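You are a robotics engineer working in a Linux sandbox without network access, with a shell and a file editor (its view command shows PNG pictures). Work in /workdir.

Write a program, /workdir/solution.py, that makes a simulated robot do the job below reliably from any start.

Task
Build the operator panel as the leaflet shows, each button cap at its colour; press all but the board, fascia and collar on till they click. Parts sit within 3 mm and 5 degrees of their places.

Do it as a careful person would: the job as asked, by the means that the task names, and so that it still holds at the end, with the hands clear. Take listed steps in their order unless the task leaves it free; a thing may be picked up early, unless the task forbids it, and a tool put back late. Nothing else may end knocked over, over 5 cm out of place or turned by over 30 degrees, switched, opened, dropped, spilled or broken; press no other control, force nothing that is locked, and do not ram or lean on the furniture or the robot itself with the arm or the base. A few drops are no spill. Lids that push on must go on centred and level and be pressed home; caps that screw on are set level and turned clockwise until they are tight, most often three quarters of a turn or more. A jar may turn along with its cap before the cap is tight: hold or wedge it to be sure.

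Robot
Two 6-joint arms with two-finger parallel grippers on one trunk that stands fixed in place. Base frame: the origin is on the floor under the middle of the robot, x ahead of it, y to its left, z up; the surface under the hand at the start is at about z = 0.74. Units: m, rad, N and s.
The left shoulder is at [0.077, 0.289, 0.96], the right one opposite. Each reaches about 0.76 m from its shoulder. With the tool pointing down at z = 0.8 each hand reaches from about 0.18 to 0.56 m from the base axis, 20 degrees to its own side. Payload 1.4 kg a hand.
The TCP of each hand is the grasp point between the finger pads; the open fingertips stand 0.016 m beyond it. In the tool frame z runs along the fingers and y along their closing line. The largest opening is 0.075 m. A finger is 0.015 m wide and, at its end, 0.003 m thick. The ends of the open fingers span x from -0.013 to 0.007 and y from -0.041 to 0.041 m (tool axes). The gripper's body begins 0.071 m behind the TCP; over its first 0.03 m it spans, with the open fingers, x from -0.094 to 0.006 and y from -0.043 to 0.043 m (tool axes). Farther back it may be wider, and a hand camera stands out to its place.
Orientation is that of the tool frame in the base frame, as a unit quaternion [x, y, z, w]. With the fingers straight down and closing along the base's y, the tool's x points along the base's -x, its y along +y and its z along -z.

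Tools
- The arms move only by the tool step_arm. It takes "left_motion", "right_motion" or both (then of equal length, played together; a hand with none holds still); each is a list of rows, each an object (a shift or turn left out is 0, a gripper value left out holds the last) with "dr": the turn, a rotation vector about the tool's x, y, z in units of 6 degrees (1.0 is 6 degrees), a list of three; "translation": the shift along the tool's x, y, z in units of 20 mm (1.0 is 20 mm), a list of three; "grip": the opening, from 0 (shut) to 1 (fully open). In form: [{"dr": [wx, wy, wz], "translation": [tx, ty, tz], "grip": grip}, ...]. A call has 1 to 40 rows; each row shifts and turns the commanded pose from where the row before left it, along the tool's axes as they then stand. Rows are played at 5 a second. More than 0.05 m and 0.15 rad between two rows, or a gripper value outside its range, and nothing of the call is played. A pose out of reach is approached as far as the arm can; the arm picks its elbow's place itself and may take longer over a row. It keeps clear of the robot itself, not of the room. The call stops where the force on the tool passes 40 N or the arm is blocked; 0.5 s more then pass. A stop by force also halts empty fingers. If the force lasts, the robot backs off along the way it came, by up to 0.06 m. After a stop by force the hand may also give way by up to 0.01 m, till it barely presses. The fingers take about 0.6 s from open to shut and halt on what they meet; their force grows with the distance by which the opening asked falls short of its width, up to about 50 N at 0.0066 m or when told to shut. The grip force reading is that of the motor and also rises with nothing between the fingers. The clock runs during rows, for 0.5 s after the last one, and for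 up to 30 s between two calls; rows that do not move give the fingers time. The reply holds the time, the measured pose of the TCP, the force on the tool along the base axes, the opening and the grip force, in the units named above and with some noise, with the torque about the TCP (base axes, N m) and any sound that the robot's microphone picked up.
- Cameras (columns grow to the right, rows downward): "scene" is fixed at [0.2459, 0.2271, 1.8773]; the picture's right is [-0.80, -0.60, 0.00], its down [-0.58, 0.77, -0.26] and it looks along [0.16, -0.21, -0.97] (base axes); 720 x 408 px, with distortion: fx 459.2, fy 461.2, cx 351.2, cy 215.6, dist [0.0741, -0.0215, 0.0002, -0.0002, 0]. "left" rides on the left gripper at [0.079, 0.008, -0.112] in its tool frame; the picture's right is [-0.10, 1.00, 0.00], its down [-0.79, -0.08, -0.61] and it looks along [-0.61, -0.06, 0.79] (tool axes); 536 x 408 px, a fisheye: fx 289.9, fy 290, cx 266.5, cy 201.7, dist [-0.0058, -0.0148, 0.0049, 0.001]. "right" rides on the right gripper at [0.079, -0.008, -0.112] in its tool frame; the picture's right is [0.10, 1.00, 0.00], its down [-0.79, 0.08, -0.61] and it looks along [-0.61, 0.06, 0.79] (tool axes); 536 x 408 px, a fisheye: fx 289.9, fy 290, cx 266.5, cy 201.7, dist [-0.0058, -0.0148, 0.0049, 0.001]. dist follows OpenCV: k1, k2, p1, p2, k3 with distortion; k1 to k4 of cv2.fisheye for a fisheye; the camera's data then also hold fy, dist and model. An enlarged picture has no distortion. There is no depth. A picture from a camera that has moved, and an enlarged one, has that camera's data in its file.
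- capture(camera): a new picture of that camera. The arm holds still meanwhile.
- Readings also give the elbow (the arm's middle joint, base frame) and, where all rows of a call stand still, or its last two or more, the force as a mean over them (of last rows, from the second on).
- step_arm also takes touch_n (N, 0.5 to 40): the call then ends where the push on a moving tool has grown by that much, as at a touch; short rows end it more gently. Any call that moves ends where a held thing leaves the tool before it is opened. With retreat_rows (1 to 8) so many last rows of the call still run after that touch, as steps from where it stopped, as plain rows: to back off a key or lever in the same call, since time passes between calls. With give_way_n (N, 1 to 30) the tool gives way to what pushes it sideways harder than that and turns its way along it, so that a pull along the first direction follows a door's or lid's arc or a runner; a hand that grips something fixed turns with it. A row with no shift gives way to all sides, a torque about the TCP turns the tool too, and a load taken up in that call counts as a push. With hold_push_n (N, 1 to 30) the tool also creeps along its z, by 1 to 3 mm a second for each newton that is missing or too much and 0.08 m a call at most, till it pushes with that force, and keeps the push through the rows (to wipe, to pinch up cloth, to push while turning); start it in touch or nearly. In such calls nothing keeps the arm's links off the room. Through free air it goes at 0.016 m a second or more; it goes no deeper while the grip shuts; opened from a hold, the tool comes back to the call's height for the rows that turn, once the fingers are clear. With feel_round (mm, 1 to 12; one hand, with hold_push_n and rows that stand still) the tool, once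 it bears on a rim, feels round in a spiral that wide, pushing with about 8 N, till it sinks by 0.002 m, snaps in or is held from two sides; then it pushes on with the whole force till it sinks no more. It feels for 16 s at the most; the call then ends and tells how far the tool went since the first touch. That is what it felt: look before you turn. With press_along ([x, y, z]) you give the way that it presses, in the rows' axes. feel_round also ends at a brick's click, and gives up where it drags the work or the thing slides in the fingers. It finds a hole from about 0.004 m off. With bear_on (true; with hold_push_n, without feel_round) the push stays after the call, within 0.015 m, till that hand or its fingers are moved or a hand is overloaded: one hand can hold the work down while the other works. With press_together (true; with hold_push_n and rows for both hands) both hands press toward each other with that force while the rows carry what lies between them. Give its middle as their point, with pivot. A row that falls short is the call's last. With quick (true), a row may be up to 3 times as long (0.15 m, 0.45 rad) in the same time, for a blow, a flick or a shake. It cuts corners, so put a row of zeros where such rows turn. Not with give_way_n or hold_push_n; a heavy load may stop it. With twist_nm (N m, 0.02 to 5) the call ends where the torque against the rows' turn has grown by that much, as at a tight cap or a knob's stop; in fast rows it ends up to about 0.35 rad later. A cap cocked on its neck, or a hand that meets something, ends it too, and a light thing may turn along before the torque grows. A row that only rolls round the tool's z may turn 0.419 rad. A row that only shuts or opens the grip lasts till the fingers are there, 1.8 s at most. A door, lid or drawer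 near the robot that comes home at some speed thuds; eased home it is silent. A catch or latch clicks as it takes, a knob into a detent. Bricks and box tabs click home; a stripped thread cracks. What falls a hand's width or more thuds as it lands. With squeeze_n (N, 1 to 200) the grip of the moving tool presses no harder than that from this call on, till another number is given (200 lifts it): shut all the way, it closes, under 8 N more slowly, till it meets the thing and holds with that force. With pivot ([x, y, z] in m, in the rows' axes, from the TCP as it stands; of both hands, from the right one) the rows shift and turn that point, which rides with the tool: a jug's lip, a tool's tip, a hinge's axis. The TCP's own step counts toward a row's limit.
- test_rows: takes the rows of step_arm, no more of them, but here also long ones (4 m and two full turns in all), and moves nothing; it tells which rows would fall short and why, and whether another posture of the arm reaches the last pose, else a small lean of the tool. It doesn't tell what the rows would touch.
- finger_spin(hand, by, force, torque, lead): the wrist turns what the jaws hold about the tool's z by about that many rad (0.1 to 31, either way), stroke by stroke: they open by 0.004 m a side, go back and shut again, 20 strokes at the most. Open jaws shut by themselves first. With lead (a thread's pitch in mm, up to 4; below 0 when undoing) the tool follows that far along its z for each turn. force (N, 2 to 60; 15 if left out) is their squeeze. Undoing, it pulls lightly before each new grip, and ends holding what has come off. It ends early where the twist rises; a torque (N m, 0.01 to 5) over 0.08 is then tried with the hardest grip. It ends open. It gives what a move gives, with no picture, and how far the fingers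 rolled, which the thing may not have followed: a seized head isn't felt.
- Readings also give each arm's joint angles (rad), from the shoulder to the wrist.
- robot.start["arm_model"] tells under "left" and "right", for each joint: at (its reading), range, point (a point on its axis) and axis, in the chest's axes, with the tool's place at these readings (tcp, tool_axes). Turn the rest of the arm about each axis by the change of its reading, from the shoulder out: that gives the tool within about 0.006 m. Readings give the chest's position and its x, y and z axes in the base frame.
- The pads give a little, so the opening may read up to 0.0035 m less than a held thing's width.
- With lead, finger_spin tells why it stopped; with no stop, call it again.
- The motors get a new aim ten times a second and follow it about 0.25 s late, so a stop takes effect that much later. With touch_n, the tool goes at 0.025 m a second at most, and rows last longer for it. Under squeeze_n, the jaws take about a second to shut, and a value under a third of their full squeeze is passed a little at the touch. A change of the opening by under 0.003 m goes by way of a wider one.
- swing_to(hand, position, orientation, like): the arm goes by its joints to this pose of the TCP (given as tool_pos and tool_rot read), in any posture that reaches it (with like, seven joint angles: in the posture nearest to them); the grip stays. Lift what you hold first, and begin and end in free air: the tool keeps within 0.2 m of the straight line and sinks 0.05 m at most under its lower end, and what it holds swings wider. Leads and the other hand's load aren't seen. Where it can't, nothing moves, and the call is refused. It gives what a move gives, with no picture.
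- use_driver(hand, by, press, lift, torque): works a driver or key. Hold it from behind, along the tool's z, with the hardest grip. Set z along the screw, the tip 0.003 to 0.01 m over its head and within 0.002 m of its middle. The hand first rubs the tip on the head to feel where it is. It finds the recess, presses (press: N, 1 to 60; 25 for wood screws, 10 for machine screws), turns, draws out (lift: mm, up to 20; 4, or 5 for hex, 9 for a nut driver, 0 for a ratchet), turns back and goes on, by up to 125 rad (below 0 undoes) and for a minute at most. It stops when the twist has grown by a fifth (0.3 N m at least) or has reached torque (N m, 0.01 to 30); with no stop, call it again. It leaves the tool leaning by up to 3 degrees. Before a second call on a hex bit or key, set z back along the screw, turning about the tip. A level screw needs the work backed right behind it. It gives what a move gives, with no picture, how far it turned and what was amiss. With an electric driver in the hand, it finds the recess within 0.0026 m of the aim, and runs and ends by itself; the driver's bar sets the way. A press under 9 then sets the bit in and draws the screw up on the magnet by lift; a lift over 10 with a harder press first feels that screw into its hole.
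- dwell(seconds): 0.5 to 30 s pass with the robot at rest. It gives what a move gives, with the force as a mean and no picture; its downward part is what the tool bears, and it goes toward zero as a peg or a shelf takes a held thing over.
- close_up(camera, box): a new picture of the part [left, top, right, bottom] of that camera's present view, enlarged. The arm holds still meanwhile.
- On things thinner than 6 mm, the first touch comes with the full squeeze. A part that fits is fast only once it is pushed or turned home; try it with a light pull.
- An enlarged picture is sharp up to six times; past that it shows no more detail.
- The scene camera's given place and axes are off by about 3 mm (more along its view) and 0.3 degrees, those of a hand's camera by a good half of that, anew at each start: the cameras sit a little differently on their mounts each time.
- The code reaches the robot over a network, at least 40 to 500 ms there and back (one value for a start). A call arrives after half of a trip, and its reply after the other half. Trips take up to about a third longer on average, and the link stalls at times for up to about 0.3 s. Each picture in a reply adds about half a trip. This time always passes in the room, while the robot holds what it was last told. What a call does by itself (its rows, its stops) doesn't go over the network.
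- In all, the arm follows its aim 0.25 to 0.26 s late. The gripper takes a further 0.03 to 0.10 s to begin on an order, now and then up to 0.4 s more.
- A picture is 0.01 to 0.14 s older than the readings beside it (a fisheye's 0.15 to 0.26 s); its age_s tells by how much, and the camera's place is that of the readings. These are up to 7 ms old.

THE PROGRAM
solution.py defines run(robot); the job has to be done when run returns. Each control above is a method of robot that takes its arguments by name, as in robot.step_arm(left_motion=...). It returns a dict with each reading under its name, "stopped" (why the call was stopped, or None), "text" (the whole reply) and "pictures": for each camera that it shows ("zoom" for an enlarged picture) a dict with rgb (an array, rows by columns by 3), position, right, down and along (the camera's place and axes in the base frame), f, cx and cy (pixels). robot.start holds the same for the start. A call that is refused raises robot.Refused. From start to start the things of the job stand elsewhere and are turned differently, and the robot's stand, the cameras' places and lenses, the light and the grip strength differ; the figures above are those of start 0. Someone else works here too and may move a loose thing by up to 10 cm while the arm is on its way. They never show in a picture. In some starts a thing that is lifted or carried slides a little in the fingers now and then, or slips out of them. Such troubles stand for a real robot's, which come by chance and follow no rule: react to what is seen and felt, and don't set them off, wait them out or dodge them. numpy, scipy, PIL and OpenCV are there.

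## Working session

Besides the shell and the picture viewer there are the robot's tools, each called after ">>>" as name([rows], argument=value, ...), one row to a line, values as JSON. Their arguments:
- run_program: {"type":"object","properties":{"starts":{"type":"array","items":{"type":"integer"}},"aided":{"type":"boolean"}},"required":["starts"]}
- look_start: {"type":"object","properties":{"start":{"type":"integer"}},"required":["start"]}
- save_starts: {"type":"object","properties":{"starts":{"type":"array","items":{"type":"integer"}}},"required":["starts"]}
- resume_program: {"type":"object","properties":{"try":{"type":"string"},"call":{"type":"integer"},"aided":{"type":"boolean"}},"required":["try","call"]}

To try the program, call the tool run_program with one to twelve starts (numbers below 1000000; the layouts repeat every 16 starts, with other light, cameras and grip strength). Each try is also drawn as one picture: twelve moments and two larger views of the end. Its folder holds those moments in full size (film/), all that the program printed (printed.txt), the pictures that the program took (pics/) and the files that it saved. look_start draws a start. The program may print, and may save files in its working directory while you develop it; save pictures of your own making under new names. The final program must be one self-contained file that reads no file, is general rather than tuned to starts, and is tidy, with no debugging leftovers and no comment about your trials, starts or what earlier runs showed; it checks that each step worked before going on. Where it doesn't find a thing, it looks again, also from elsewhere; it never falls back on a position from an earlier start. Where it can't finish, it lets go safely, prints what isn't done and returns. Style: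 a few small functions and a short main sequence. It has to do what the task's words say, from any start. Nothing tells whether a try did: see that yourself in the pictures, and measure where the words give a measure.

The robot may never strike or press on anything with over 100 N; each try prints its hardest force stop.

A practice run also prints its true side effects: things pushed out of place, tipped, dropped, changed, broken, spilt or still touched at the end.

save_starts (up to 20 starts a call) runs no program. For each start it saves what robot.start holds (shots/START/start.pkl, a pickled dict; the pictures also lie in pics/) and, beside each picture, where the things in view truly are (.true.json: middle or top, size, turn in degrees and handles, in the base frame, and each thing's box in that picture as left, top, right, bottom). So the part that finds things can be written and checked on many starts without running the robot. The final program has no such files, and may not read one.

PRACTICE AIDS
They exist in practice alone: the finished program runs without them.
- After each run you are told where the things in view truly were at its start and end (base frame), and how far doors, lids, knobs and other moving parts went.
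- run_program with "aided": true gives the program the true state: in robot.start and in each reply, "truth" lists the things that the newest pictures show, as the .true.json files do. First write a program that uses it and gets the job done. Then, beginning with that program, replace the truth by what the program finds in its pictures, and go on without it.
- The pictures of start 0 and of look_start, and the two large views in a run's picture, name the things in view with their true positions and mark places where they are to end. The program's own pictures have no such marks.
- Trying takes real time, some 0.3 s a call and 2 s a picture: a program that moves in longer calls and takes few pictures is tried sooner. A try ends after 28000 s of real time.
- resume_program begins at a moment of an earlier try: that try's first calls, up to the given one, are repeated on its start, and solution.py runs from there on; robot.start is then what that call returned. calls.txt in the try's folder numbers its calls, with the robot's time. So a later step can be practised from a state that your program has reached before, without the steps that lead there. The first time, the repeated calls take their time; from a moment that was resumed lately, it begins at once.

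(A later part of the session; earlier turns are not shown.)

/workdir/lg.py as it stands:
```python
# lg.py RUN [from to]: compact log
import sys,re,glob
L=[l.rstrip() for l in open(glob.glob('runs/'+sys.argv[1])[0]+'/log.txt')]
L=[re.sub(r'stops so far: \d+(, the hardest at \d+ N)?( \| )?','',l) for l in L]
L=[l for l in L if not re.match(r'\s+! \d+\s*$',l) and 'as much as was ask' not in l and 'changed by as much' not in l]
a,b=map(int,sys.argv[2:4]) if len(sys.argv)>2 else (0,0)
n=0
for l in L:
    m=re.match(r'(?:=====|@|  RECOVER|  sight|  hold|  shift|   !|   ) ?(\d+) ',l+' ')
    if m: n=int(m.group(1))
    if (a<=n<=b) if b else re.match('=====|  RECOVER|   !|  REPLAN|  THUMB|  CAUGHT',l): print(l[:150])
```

View /workdir/runs/033_start105/film.png

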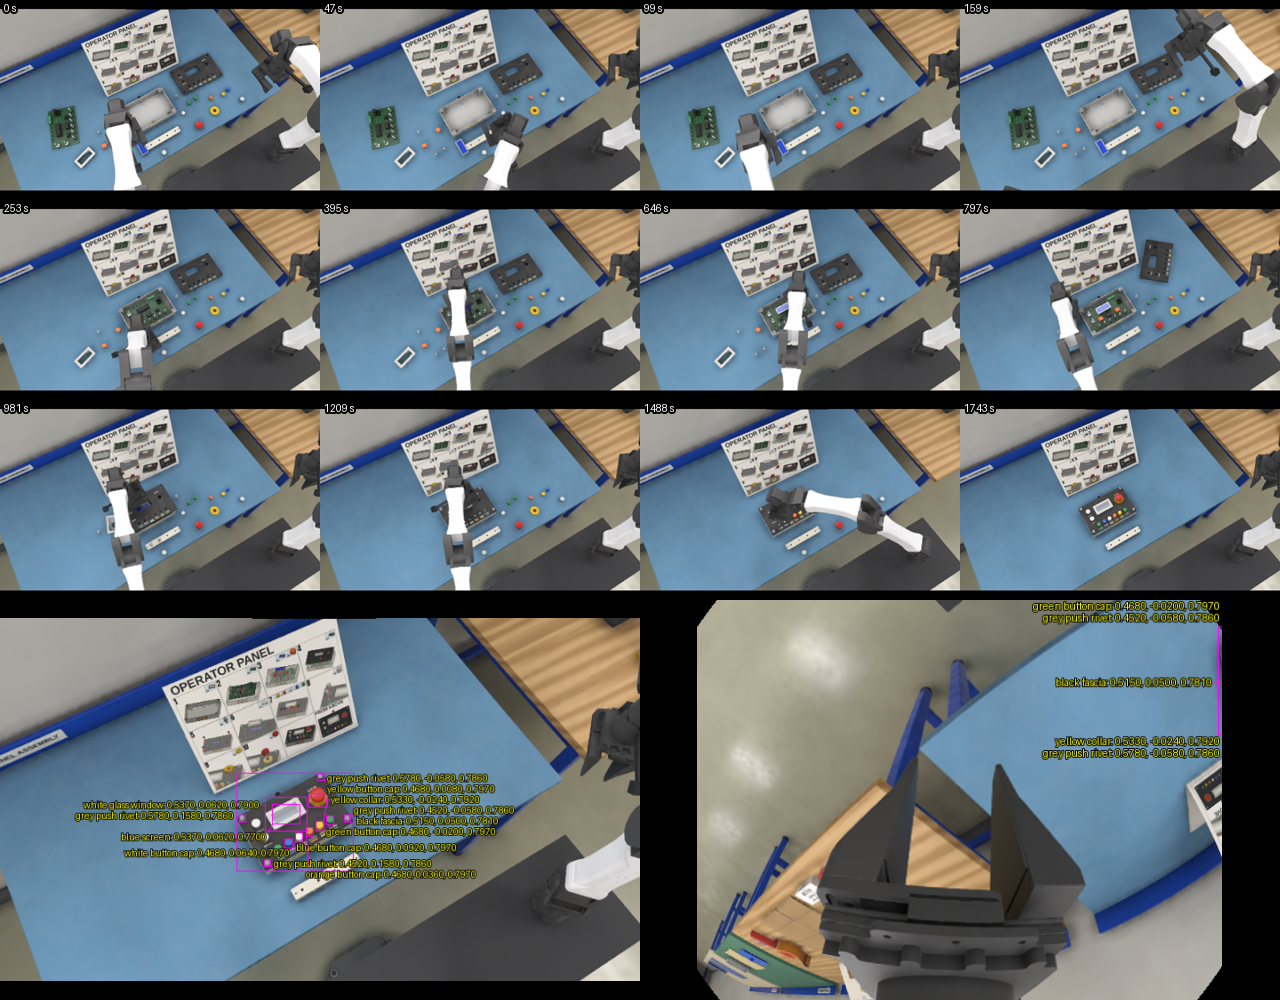

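```bash
cd /workdir && cat src/8_skills.py src/9_main.py
```

```text
# ---------------------------------------------------------------- moving among the things

SAFE = 92


def outside(arm, width):
    """Points on the hand and on what it holds, in the tool's frame."""
    points, spread = FINE_HAND
    hold = arm.hold
    load = [apply(inv(hold.tool), np.r_[underside(hold.thing, 0), hold.thing.points[::9]])] if hold else []
    return np.vstack([points[::3] + spread[::3] * max(arm.width, width or 0), *load])


def is_free(arm, relief, poses, points):
    """Tells whether the tool can be at all of some poses."""
    return ((arm.calibration.joints(poses)[1] > 0).all() and relief.cost(apply(poses, points)).max() == 0
            and arm.calibration.clearance(poses, points).min() > -5)


def drawn_back(arm, pose, back, lean):
    """A pose moved toward the arm's base, with the fingers leaning farther out by some degrees."""
    x, y = (inv(arm.base) @ pose @ WRIST)[:2, 3]
    axes = shift(*pose[:3, 3]) @ turn('z', np.arctan2(y, x))
    return axes @ shift(-back) @ turn('y', -lean * DEG) @ inv(axes) @ pose


def raised(arm, relief, pose, points):
    """A pose near another in which hand and load pass over everything but the leaflet."""
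    back, lean = np.mgrid[-60:200:20, -20:21:10].reshape(2, -1)
    poses = drawn_back(arm, pose, back, lean)
    poses = shift(z=np.maximum(SAFE - apply(poses, points)[..., 2].min(1), 0)) @ poses
    order = np.argsort(abs(back) + 3 * abs(lean) + 1000 * np.maximum(0.15 - arm.calibration.joints(poses)[1], 0))
    free = (k for k in order[:30] if is_free(arm, relief, sweep(arm.base, pose, poses[k], 15), points))
    return poses[next(free, order[0])]


def ways_between(arm, start, end):
    """Detours from one raised pose to another: none at first, then ever nearer in or farther out."""
    for back in (0, 40, -40, 80, -80, 120, 160):
        ways = [(arm.base - pose @ WRIST)[:2, 3] for pose in (start, end)]
        yield [shift(*way / norm(way) * back, abs(back) / 4) @ pose for way, pose in zip(ways, (start, end))]


def pass_over(arm, bench, target, width=None):
    """Moves up, over and down to a pose in free air."""
    relief = Relief(bench, bench.others(arm.hold and arm.hold.thing))
    points = outside(arm, width)
    start, end = (raised(arm, relief, pose, points) for pose in (arm.pose, target))
    free = (way for way in ways_between(arm, start, end) if is_free(arm, relief, sweep(arm.base, *way, 20), points))
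    arm.go(start, *next(free, ()), end, target, step=25 if arm.hold else 35, width=width)


def park(arm, bench):
    parking = arm.station(*PARKED)
    if norm((arm.pose - parking)[:3, 3]) > 40:
        pass_over(arm, bench, parking)


def travel(arm, bench, target, width=None):
    park(arm.other, bench)
    pass_over(arm, bench, target, width)


def lookouts(arms, bench, point):
    """Brings a hand to one lookout after another, first those that show a point best."""
    def distance(lookout):
        arm, pose = lookout
        return norm(arm.fisheye(point, pose) - (268, 150)) + norm((pose @ arm.mount)[:3, 3] - point)

    stations = [(arm, arm.station(*station)) for arm in arms for station in SURVEY + SECOND_SURVEY]
    for arm, pose in sorted(stations, key=distance):
        travel(arm, bench, pose, OPEN)
        yield arm


def search(arms, bench, point):
    """Looks over the table, first round a point, until nothing is missing."""
    if bench.missing():
        for arm in lookouts(arms, bench, point):
            bench.scan(arm)
            if not bench.missing():
                break


# ---------------------------------------------------------------- picking and placing

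STANDING = np.array([10, 10, 3, 0.006, 0.006, 0.1])
GRIPPED = np.array([1, 0.5, 0.8, 0.01, 0.02, 0.01])
SLID = np.array([6, 0.7, 6, 0.02, 0.25, 0.02])
SHIFTED = np.array([3, 3, 2.5, 0.005, 0.005, 0.01])
LOOSE_FIT = np.array([0.8, 0.8, 0.3, 0.001, 0.001, 0.005])
SEATED = np.array([2, 2, 4, 0.03, 0.03, 0.03])


class Hold:
    """A part in the hand; tool is the tool's pose in the part's frame."""

    def __init__(self, thing, tool, width):
        self.thing, self.tool, self.width = thing, tool, width

    def grasp(self):
        return Grasp(self.tool[None], np.array([self.width]), np.zeros(1))


def steepness(eye, thing):
    """The sine of the angle at which a camera looks down on a part."""
    way = eye - thing.centre()
    return way[..., 2] / norm(way, axis=-1)


def share_shown(eye, thing, others):
    """The share of a part's upper half that no other thing hides."""
    points = apply(thing.pose, np.r_[ring(0, 0, thing.size[2], *thing.size[:2] / 2, 2),
                                     ring(0, 0, thing.size[2] / 2, *thing.size[:2] / 2, 2)])
    covered = [hidden(apply(inv(other.pose), points), apply(inv(other.pose), eye), other.boxes).any(1)
               for other in others]
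    return 1 - np.any(covered, 0).mean()


def vantage(arm, bench, thing, hover):
    """The pose nearest to one over a part that shows it unhidden and from well above."""
    back, up, lean = np.mgrid[0:160:20, 0:200:20, 0:-41:-10].reshape(3, -1)
    poses = shift(z=up) @ drawn_back(arm, hover, back, lean)
    eyes, pixels = (poses @ arm.mount)[:, :3, 3], arm.fisheye([thing.centre()], poses)[:, 0]
    good = ((arm.calibration.joints(poses)[1] > 0.03) & (steepness(eyes, thing) > 0.4)
            & ((pixels > (80, 60)) & (pixels < (456, 230))).all(1))
    others = bench.others(thing)
    relief, points = Relief(bench, others), outside(arm, OPEN)
    for k in np.argsort(back + up - 3 * lean):
        if good[k] and share_shown(eyes[k], thing, others) > 0.7 and (k == 0 or is_free(arm, relief, poses[[k]], points)):
            return poses[k]
    return hover


def sight(arm, bench, thing):
    """Where a close look, or else a wider one, finds a loose part."""
    others = bench.others(thing)
    eye = (arm.pose @ arm.mount)[:3, 3]
    if share_shown(eye, thing, others) < 0.4:
        return thing.pose
    spread = STANDING * [1, 1, 1, 1, 1, 0.01 if thing.round and thing.tipped != 1 else 1]
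    ground = thing.pose @ inv(thing.rest(thing.tipped))
    way = (thing.centre() - eye) / norm(thing.centre() - eye)
    guesses = shift(*np.outer(way, (0, -4, 4, -8, 8))) @ thing.pose
    for margin, least in ((14, 0.6 if steepness(eye, thing) > 0.3 else 0.4), (40, 0.7)):
        view = arm.look(thing.body(), margin)
        guess = view.search(thing.pieces, guesses, 0.6 * margin, others)
        seen, quality, _ = view.fit(thing.pieces, guess, spread, others, axes=ground, prior=thing.pose)
        if quality > least:
            return seen
    raise Lost(f'the {thing} is not where it was', thing)


def come_over(bench, move, height):
    """Looks at a part and brings the open hand over it. Tells if it lies as the transfer needs it."""
    arm, thing, tool = move.arm, move.thing, move.turn @ move.grasp.tool
    askew = not thing.round and abs(move.turn[0, 1]) > 0.1
    lookout = vantage(arm, bench, thing, shift(z=height) @ thing.pose @ tool)
    travel(arm, bench, lookout, move.grasp.opening + 4 * askew)
    thing.pose = sight(arm, bench, thing)
    if norm((thing.pose - move.start)[:2, 3]) > 6 or arm.calibration.joints(thing.pose @ tool)[1] < -0.02:
        thing.pose = shift(z=(move.start - thing.pose)[2, 3]) @ thing.pose
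        return False
    hover = shift(z=height) @ thing.pose @ tool
    if norm((lookout - hover)[:3, 3]) > 12:
        pass_over(arm, bench, hover)
        thing.pose = sight(arm, bench, thing)
    return True


def reach_round(bench, move, above):
    """Lowers the open fingers round a part, with a last look just above it; returns the pose aimed at."""
    arm, thing, tool = move.arm, move.thing, move.turn @ move.grasp.tool
    for _ in range(4):
        arm.lower(shift(z=above) @ thing.pose @ tool)
        thing.pose = sight(arm, bench, thing)
        if arm.lower(thing.pose @ tool):
            return thing.pose @ tool
        arm.rise(above + 20)
    raise Trouble(f'the fingers did not get down to the {thing}')


def pick(bench, move):
    """Takes up a part; or tells that it lies otherwise than planned for."""
    arm, thing, grasp = move.arm, move.thing, move.grasp
    above = max(thing.body()[:, 2].max() + 6 - apply(move.start @ grasp.tool, [0, 0, 16])[2], 14)
    if not come_over(bench, move, above + 20):
        return False
    tool = reach_round(bench, move, above)
    arm.grip(0)
    if not -4.5 < arm.width - grasp.width < 1.5:
        let_go(arm, grasp.width)
        raise Trouble(f'the {thing} was not gripped')
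    arm.sounds.clear()
    miss = untwist(inv(tool @ PAD) @ arm.pose @ PAD) * [1, 0, 1, 0, 1, 0]
    arm.hold = Hold(thing, grasp.tool @ PAD @ twist(miss) @ inv(PAD), arm.width)
    arm.rise(30)
    return True


def let_go(arm, width):
    arm.hold = None
    arm.grip(width + PLAY)
    arm.rise(40)


def check_hold(view, bench, hold):
    """Measures how the part sits in the fingers, which it may have slid in."""
    thing = hold.thing
    others, pad, expected = bench.others(thing), view.tool @ PAD, view.tool @ inv(hold.tool)
    seen, quality, _ = view.fit(thing.pieces, expected, GRIPPED, others, axes=pad)
    if quality < 0.8:
        leans = np.linspace(-0.36, 0.36, 25 if thing.size[0] > 100 else 7)
        guess = view.search(thing.pieces, pad @ turn('y', leans) @ inv(pad) @ expected, 8, others)
        slid, better, _ = view.fit(thing.pieces, guess, SLID, others, axes=pad, prior=expected)
        if better > quality + 0.1:
            seen, quality = slid, better
    thing.pose = seen if quality > 0.4 else expected
    if quality <= 0.4 and steepness(view.eye, thing) > 0.25:
        raise Trouble(f'the {thing} is not seen in the hand')
    hold.tool = inv(thing.pose) @ view.tool


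def joined(things):
    """The pieces of some things, in the frame of the first."""
    return [(apply(inv(things[0].pose) @ thing.pose, points), shade, solid)
            for thing in things for points, shade, solid in thing.pieces]


def move_along(things, pose):
    """Gives the first of some things a new pose, and the others with it."""
    change = level(pose, things[0].pose[2, 3]) @ inv(things[0].pose)
    for thing in things:
        thing.pose = change @ thing.pose


def find_shift(view, landmarks, point, others):
    """How some things that belong together lie shifted from where they were, seen near a point.

    Their poses take up the level part of that shift. They have some play among each other,
    so the first of them has the last word.
    """
    main, home, pieces = landmarks[0], landmarks[0].pose, joined(landmarks)
    if len(view.outline(pieces, home, others)[0]) < 40:
        return np.eye(4)
    seen, quality, _ = view.fit(pieces, view.search(pieces, [home], 8, others), SHIFTED, others,
                                axes=shift(*point), prior=home)
    move_along(landmarks, seen if quality > 0.35 else home)
    exact, alone, _ = view.fit(main.pieces, seen, LOOSE_FIT, [*others, *landmarks[1:]], axes=shift(*point))
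    if quality < 0.35 or max(quality, alone) < 0.55:
        raise Trouble(f'the {main.kind} is not where it was')
    return (exact if alone > 0.55 else seen) @ inv(home)


def line_up(arm, bench, pose, landmarks):
    """Looks at the held part and at a pose among some landmarks; returns that pose as it is seen."""
    hold, thing = arm.hold, arm.hold.thing
    view = arm.look(np.r_[apply(pose, thing.points), apply(arm.pose @ inv(hold.tool), thing.points)], 35)
    check_hold(view, bench, hold)
    return find_shift(view, landmarks, pose[:3, 3], [thing]) @ pose if landmarks else pose


def enter(arm, pose, entry, force):
    """Lowers the held part into a pose, and presses it home once it has entered. Tells if it got there."""
    tool, point = pose @ arm.hold.tool, inv(arm.hold.tool)[:3, 3]
    inside = shift(z=entry - 5 if force else -4) @ tool
    arm.go(shift(z=entry + 13) @ tool, step=8)
    arm.lower(shift(z=entry + 2) @ tool)
    arm.lower(inside)
    if entry and arm.hold.thing.size[0] < 100 and arm.height_over(tool) > (entry - 2.5 if force else 2.5):
        arm.press(shift(z=-2) @ arm.pose, point, 4)
        if not force:
            arm.lower(inside)
    if force and arm.height_over(tool) < entry - 2.5:
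        arm.press_home(np.clip(arm.height_over(tool) + 1, 0, 11), point, force)
    return arm.clicked() or arm.height_over(tool) < (2.5 if entry else 7)


def place(arm, bench, pose, landmarks=(), entry=0, force=0):
    """Puts the held part into a pose among some landmarks and lets it go.

    Where it catches on a rim, it is lifted and tried at the likeliest spot beside.
    """
    hold, anchor = arm.hold, landmarks[0] if landmarks else bench.one('rack')
    offset = inv(anchor.pose) @ pose
    spots = np.mgrid[-5:5.1:0.5, -5:5.1:0.5].reshape(2, -1).T
    chances = np.exp(-(spots ** 2).sum(1) / 8)
    for _ in range(10):
        aside = shift(*spots[chances.argmax()])
        travel(arm, bench, aside @ shift(z=entry + 22) @ anchor.pose @ offset @ hold.tool)
        seen = line_up(arm, bench, anchor.pose @ offset, landmarks)
        if enter(arm, aside @ seen, entry, force):
            hold.thing.pose = anchor.pose @ offset
            return let_go(arm, hold.width)
        missed = (arm.pose @ inv(hold.tool) - seen)[:3, 3]
        chances *= 1 - 0.95 * np.exp(-((spots - missed[:2]) ** 2).sum(1) / 5)
        arm.rise(entry + 30 - missed[2])
    raise Trouble(f'the {hold.thing} did not go into its place')


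def put_aside(bench, move):
    """Sets the held part on the table, or an upright rivet in the rack."""
    if move.thing.kind == 'rivet' and tilt(move.end) < 0.5:
        place(move.arm, bench, move.end, [bench.one('rack')], 15)
    else:
        place(move.arm, bench, move.end)
        move.thing.settle()


def thumb(arms, bench, thing, landmarks, force):
    """Presses a part home from above with the fingertips. Returns the arm that did it."""
    presses = grasps_of(thing, presses_of(thing))
    costs = costs_at(arms, Relief(bench, bench.others(thing)), thing, presses, thing.pose) + presses.cost
    if costs.min() == np.inf:
        raise Trouble(f'the {thing} cannot be pressed')
    n, a, k = np.unravel_index(costs.argmin(), costs.shape)
    arm, tool = arms[a], turns_of(thing)[n] @ presses.tool[k]
    travel(arm, bench, shift(z=28) @ thing.pose @ tool, presses.opening[k])
    arm.sounds.clear()
    goal = inspect(arm, thing, landmarks, 9) @ tool
    arm.lower(shift(z=-3) @ goal)
    arm.press_home(np.clip(arm.height_over(goal) + 2, 0, 8), apply(inv(tool), thing.middle * 2), force)
    arm.rise(35)
    return arm


def inspect(arm, thing, landmarks, most=3):
    """Makes sure that a part stands over its place on the panel, no higher than most; returns that place."""
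    view = arm.look(thing.body(), 30)
    before = thing.pose
    place = find_shift(view, [*landmarks, thing], before[:3, 3], []) @ before
    guess = view.search(thing.pieces, [place], most, landmarks) if most > 3 else place
    seen, quality, _ = view.fit(thing.pieces, guess, SEATED, landmarks, prior=place)
    error = inv(place) @ seen
    if quality < 0.5 or norm(error[:2, 3]) > 2.5 or abs(apply(error, underside(thing, 0))[:, 2] - 0.5).max() > most:
        thing.pose = thing.pose @ error
        raise Trouble(f'the {thing} does not sit in its place')
    return place


# ---------------------------------------------------------------- the job

class Seat:
    """A place on the panel: the part it takes, what carries it, and how it is entered.

    entry is the height at which the part first meets the panel; force is 0 if it doesn't click.
    """

    def __init__(self, kind, base, offset, entry, force):
        self.kind, self.base, self.offset, self.entry, self.force = kind, base, offset, entry, force
        self.colour, self.done = None, False

    def __str__(self):
        return f'{self.colour} cap' if self.colour else self.kind

    def pose(self, bench):
        return bench.one(self.base).pose @ shift(*self.offset)

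    def goals(self, bench):
        """The poses in which a part may be let go. The window may lean on its near edge."""
        leans = np.array([0, 5, 10, 15] if self.kind == 'window' else [0]) * DEG
        return self.pose(bench) @ shift(0, -24, 6) @ turn('x', leans) @ shift(0, 24, -6)

    def takes(self, thing):
        return thing.loose and thing.kind == self.kind and self.colour in (None, thing.colour)


def steps_of_leaflet():
    return [
        [Seat('board', 'housing', (0, 0, 12), 28, 0)],
        [Seat('screen', 'board', (*DISPLAY, 10.3), 5.7, 8)],
        [Seat('relay', 'board', (x, y, 5.4), 7.6, 12) for x, y in RELAYS],
        [Seat('fascia', 'housing', (0, 0, 35), 26, 0)],
        [Seat('rivet', 'fascia', (x, y, -2), 15, 6) for x, y in CORNERS],
        [Seat('window', 'fascia', (*DISPLAY, 6.4), 6, 8)],
        [Seat('cap', 'board', (x, -47, 36.9), 8.5, 13) for x in CAP_XS],
        [Seat('knob', 'board', (x, y, 36.9), 8.5, 10) for x, y in POTS],
        [Seat('collar', 'board', (*POST, 35.2), 18, 0)],
        [Seat('mushroom', 'board', (*POST, 45), 9, 15)]]


def cleared(arms, bench, move):
    """A transfer, or the one that first has to take something out of its way."""
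    keep_free = np.zeros((0, 3))
    for _ in range(4):
        if not move.blockers:
            return move
        blocker, keep_free = move.blockers[0], np.r_[keep_free, move.room]
        cost, move = plan(bench, arms, blocker, None, keep_free)
        if cost == np.inf:
            break
    raise Trouble(f'the {blocker} cannot be taken out of the way')


def next_transfer(arms, bench, seats):
    """Shares out the parts among some seats; returns one seat and the next transfer toward it."""
    parts = [thing for thing in bench.things if any(seat.takes(thing) for seat in seats)]
    for part in parts:
        if part.tipped:
            return None, cleared(arms, bench, plan_righting(bench, arms, part))
    plans = {(i, j): plan(bench, arms, part, seat.goals(bench))
             for i, seat in enumerate(seats) for j, part in enumerate(parts) if seat.takes(part)}
    costs = np.full((len(seats), len(parts)), 99.0)
    for pair, (cost, _) in plans.items():
        costs[pair] = min(cost, 99)
    pairs = [pair for pair in zip(*linear_sum_assignment(costs)) if costs[pair] < 99]
    if not pairs:
        raise Trouble(f'no {seats[0].kind} can be brought to its place')
    pair = min(pairs, key=lambda pair: costs[pair])
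    return seats[pair[0]], cleared(arms, bench, plans[pair][1])


def early_transfer(arms, bench, seats):
    """A transfer for a part that the growing panel would hem in, if there is one."""
    home = bench.one('housing').pose
    panel = [Thing(seat.kind, home @ shift(*seat.offset)) for seat in seats if seat.base == 'housing']
    for thing in [thing for thing in bench.things if thing.loose and thing.size[0] < 100]:
        now, later = (pick_costs(arms, Relief(bench, bench.others(thing) + more), thing, grasps_of(thing))[1].min()
                      for more in ([], panel))
        if later > now + TRANSFER:
            cost, move = plan(bench, arms, thing, None, apply(home @ shift(y=100), underside(panel[-1], 50)))
            if cost < np.inf:
                return cleared(arms, bench, move)
    return None


def read_colours(arms, bench, seats):
    """Gives each cap's seat the colour of the bar under it on the fascia."""
    names = [cap.colour for cap in bench.all('cap')]
    bars = [[(seat.offset[0] + x, -68.6, 13) for x in range(-7, 8)] for seat in seats]
    fascia = bench.one('fascia')
    for arm in lookouts(arms, bench, apply(fascia.pose, [0, -68, 13])):
        view = arm.look(fascia.body(), 5)
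        seen, quality, _ = view.fit(fascia.pieces, view.search(fascia.pieces, [fascia.pose], 8), SHIFTED)
        pixels = view.pixels(apply(seen, bars))
        masks = dict(view.colours, blue=view.colours['blue'] | view.colours['bench'])
        shares = np.array([view.at(np.float32(masks[name]), pixels).mean(1) for name in names])
        caps, places = linear_sum_assignment(shares, maximize=True)
        if quality > 0.5 and len(caps) == len(seats) and shares[caps, places].min() > 0.5:
            for cap, k in zip(caps, places):
                seats[k].colour = names[cap]
            return
    raise Trouble('the colours on the fascia could not be matched with the caps')


def fit_part(arms, bench, move, seat):
    """Puts the held part into its seat and makes sure that it is home."""
    arm, thing = move.arm, move.thing
    leaning = tilt(move.end) > 0.01
    landmarks = sorted(bench.panel(), key=lambda part: part.kind != seat.base)
    place(arm, bench, move.end, landmarks, seat.entry, 0 if leaning else seat.force)
    if seat.force and not arm.clicked():
        thing.pose = seat.pose(bench)
        arm = thumb(arms, bench, thing, landmarks, seat.force)
    if not (seat.force and arm.clicked()):
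        inspect(arm, thing, landmarks)
    thing.loose, seat.done = False, True


def find_panel(arms, bench):
    """Looks where the housing and what is on it stand now."""
    panel = bench.panel()
    for arm in islice(lookouts(arms, bench, panel[0].centre()), 6):
        view = arm.look(panel[0].body(), 100)
        patches = [rectangle(view, blob, 20) for blob in blobs(~view.colours['bench'] & ~view.hand, 2000)]
        guesses = [T @ turn('z', np.pi * (T[0, 1] < 0)) for T, length, width in patches if 200 < length < 360]
        for guess in [panel[0].pose, *guesses]:
            seen, quality, _ = view.locate(joined(panel), guess, RESTING, 40, tries=3)
            if quality > 0.6:
                return move_along(panel, seen)
    raise Trouble('the housing was not found again')


def free_hands(arms, bench):
    """Stands a part that is still held in a free place, and forgets one that has slipped out."""
    for arm in arms:
        hold = arm.hold
        if hold and arm.still_holds():
            _, move = plan(bench, [arm], hold.thing, None, hold=hold)
            if not move:
                raise Trouble(f'there is no free place for the {hold.thing}')
            put_aside(bench, move)
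        elif hold:
            arm.hold = None
            bench.things.remove(hold.thing)


def recover(arms, bench, trouble, afresh):
    """After a trouble, empties the hands and brings what is known of the table up to date."""
    point = max(arms, key=lambda arm: norm((arm.pose - arm.station(*PARKED))[:3, 3])).pose[:3, 3] * [1, 1, 0]
    free_hands(arms, bench)
    if isinstance(trouble, Lost):
        bench.things.remove(trouble.thing)
    else:
        find_panel(arms, bench)
    if afresh:
        bench.forget_table()
    search(arms, bench, point)


def persist(arms, bench, work):
    """Does a piece of work, and tries it again after a trouble, now and then with a fresh look at everything."""
    trouble = None
    for attempt in range(7):
        try:
            if trouble:
                recover(arms, bench, trouble, attempt in (3, 5))
            return work()
        except (Trouble, arms[0].robot.Refused) as error:
            trouble = error
            print(f'{error}; looking again')
    raise trouble


def carry_out(arms, bench, move, seat=None):
    """Does a transfer; tells whether that filled the seat. After a trouble, other grasps are preferred."""
    pose = move.start
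    try:
        if not pick(bench, move):
            return False
        pose = move.end
        if move.final:
            fit_part(arms, bench, move, seat)
        else:
            put_aside(bench, move)
    except Trouble:
        bench.failures.append(pose @ move.grasp.tool)
        raise
    return move.final


def make_room(arms, bench, seats):
    """Fetches the parts that the growing panel would hem in."""
    for _ in range(12):
        move = early_transfer(arms, bench, seats)
        if not move:
            break
        carry_out(arms, bench, move)


def fill_seat(arms, bench, seats):
    """Fills one of the open seats of a step, by as many transfers as that takes."""
    if seats[0].kind == 'cap' and not seats[0].colour:
        read_colours(arms, bench, seats)
    for _ in range(12):
        seat, move = next_transfer(arms, bench, [seat for seat in seats if not seat.done])
        if carry_out(arms, bench, move, seat):
            return
    raise Trouble(f'no {seats[0].kind} got to its place')


def build(arms, bench, steps):
    """Takes the steps in their order. However that ends, the hands are emptied and taken clear."""
    try:
        search(arms, bench, bench.one('housing').centre())
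        persist(arms, bench, partial(make_room, arms, bench, sum(steps, [])))
        for step in steps:
            for _ in step:
                persist(arms, bench, partial(fill_seat, arms, bench, step))
    finally:
        free_hands(arms, bench)
        for arm in arms:
            park(arm, bench)


def run(robot):
    steps = steps_of_leaflet()
    try:
        arms = [Arm(robot, side) for side in BASES]
        arms[0].other, arms[1].other = arms[::-1]
        build(arms, first_look(arms), steps)
    except (Trouble, robot.Refused) as error:
        print(f'Stopped: {error}')
    left = [str(seat) for step in steps for seat in step if not seat.done]
    print('Not fitted: ' + ', '.join(left) if left else 'The panel is built.')
```

```bash
cd /workdir && python lg.py 033_start105 172 357 | cut -c1-200 | head -120
```

```text
  shift 172 q0.99 joint 0.94 -0.4 0.3 0.6 refine -0.0 0.1 -0.0
  inspect 172 q0.88 0.4 0.1 0.1 -0.2 -0.0 -0.0
@172
===== 172 screen l p15 w72 [390. 151.] -> [549.  60.] FINAL
  sight 175 q0.73 st0.80 0.3 1.0 -1.3 0.4
    180 lower x5  : -0.4 0.8 -1.1 Fz 0.2
  sight 182 q0.82 st0.73 -0.3 0.1 0.7 -0.0
    185 lower x3  : -0.7 0.4 -0.7 Fz 0.3
  picked w71.1 -0.4 0.4 -0.1
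  hold 190 q0.87 -0.5 -0.1 -2.6 0.0 -9.5 0.1
  shift 190 q0.83 joint 0.83 0.9 -1.1 1.0 refine 0.0 -0.0 0.1
    197 lower x6  : -15.8 6.9 9.5 -0.4 -0.3 0.2 Fz 3.9
    199 lower x2  : -13.4 5.6 9.1 -0.4 -0.5 0.1 Fz 6.1
    200 press x1 4.0 : -16.1 6.0 8.3 -0.7 -0.1 0.1 Fz 6.8
  CAUGHT 200
  hold 205 q0.96 -0.1 -0.0 0.6 -0.1 0.7 0.2
  shift 205 q0.87 joint 0.82 2.4 -0.0 1.3 refine 0.0 0.0 0.0
    209 lower x3  : -16.6 6.9 9.1 -0.1 -0.1 0.2 Fz 0.6
    212 lower x3  : -13.9 5.9 7.8 -0.4 -0.6 -0.2 Fz 6.3
    213 press x1 4.0 : -13.4 5.7 7.8 -0.4 -0.4 -0.2 Fz 3.6
  CAUGHT 213
  hold 219 q0.80 -0.1 -0.0 0.2 -0.1 0.3 0.0
  shift 219 q0.90 joint 0.91 -0.2 -0.5 1.3 refine 0.0 -0.0 0.0
    222 lower x2  : -13.8 6.3 8.8 -0.0 -0.5 0.0 Fz -1.1
    226 lower x4  : -11.3 5.1 7.5 -0.3 -0.5 -0.1 Fz 5.3
    227 press x1 4.0 : -11.6 5.0 7.3 -0.3 -0.5 -0.1 Fz 5.3
  CAUGHT 227
  hold 232 q0.90 -0.0 -0.0 -0.0 -0.0 0.1 0.0
  shift 232 q0.86 joint 0.86 -0.1 -0.3 1.1 refine -0.0 -0.0 0.0
    234 lower x1  : -15.6 7.4 9.4 0.2 0.2 -0.1 Fz 1.2
    238 lower x4  : -12.8 5.8 7.5 -0.3 -0.2 0.1 Fz 3.4
    239 press x1 4.0 : -12.7 5.3 7.4 -0.2 -0.4 -0.0 Fz 4.2
  CAUGHT 239
  hold 244 q0.82 0.1 -0.0 -0.0 -0.0 -0.1 -0.0
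  shift 244 q0.90 joint 0.91 0.1 0.5 1.3 refine -0.0 0.0 0.0
    248 lower x3  : -14.7 6.5 8.1 -0.2 0.0 0.0 Fz 0.3
    252 lower x4  : -12.0 4.7 7.2 -0.2 -0.4 -0.1 Fz 7.5
    253 press x1 4.0 : -10.2 3.9 7.0 -0.4 -0.7 -0.1 Fz 7.1
  CAUGHT 253
  hold 258 q0.81 0.0 0.1 -0.0 0.0 -0.0 -0.0
  shift 258 q0.89 joint 0.91 -0.1 0.5 1.0 refine 0.0 0.0 0.1
    261 lower x2  : -13.2 5.6 9.2 -0.1 -0.2 -0.2 Fz 1.8
    264 lower x3  : -10.0 4.5 10.7 -0.6 -1.0 -0.1 Fz 4.2
    265 press x1 4.0 : -12.3 5.1 7.6 -0.4 -0.3 -0.0 Fz 5.2
  CAUGHT 265
  hold 270 q0.87 0.0 0.0 -0.0 -0.0 0.0 0.0
  shift 270 q0.89 joint 0.89 -0.2 0.0 1.3 refine -0.0 0.0 0.0
    274 lower x3  : -13.9 6.1 9.1 -0.1 0.1 0.0 Fz 2.3
    278 lower x4  : -11.7 5.6 7.3 -0.1 -0.3 -0.0 Fz 9.5
    279 press x1 4.0 : -8.8 3.9 7.2 -0.3 -0.8 0.1 Fz 7.0
  CAUGHT 279
  hold 284 q0.82 -0.0 -0.0 0.0 -0.0 -0.0 -0.0
  shift 284 q0.90 joint 0.91 -0.3 0.0 1.0 refine 0.0 -0.0 0.0
    287 lower x2  : -11.5 4.9 9.2 -0.2 -0.2 -0.0 Fz 1.7
    291 lower x4  : -12.1 4.7 7.4 -0.0 -0.4 -0.1 Fz 4.3
    292 press x1 4.0 : -8.8 4.1 7.7 -0.3 -0.8 -0.1 Fz 5.9
  CAUGHT 292
  hold 297 q0.85 0.1 -0.0 -0.1 -0.0 -0.1 -0.0
  shift 297 q0.88 joint 0.89 0.9 -0.7 1.2 refine 0.0 0.0 0.0
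    300 lower x2  : -16.0 6.8 8.9 -0.2 0.2 0.1 Fz 3.2
    303 lower x3  : -11.9 5.2 7.7 -0.2 -0.3 0.1 Fz 6.1
    304 press x1 4.0 : -13.7 6.5 7.3 -0.4 -0.4 0.1 Fz 8.3
  CAUGHT 304
  hold 309 q0.81 -0.0 0.0 0.0 -0.0 0.0 -0.0
  shift 309 q0.90 joint 0.91 -0.9 0.6 0.7 refine 0.0 0.0 0.0
    311 lower x1  : -9.8 4.7 4.7 -0.1 -0.4 -0.0 Fz 2.5
    313 lower x2  : -10.0 4.5 8.5 -0.4 -0.5 0.1 Fz 1.0
    314 press x1 4.0 : -10.6 4.5 9.2 -0.2 -0.6 0.1 Fz 2.9
  CAUGHT 314
  RECOVER 316 the screen did not go into its place
  hold 320 q0.97 -0.2 -0.2 1.1 -0.1 8.2 0.0
    323 lower x2  : 1.7 -0.5 2.9 0.1 -0.4 0.0 Fz -0.5
    325 lower x2  : 1.1 -0.3 -0.3 -0.1 -0.3 -0.0 Fz 10.3
===== 331 screen l p20 w32 [344. 204.] -> [551.  58.] FINAL
  sight 335 q0.88 st0.75 0.7 0.6 -0.3 0.1
    339 lower x4  : 0.9 0.5 0.6 Fz 0.1
  sight 341 q0.89 st0.68 -1.5 0.5 0.5 0.2
    344 lower x3  : -1.0 0.9 -1.0 Fz 0.8
  picked w30.9 0.2 0.6 0.2
  hold 349 q0.83 0.0 0.1 -0.5 -0.0 -1.2 0.4
  shift 349 q0.77 joint 0.75 -0.9 1.7 1.1 refine -0.1 -0.0 0.0
    352 lower x2  : -0.1 0.3 7.9 0.1 0.0 0.0 Fz -1.0
    355 lower x3  : 0.8 -0.1 -0.1 -0.2 -0.1 0.1 Fz -1.5 SNAP
@357
===== 357 relay l p15 w22 [479. 302.] -> [510.   3.] FINAL
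```

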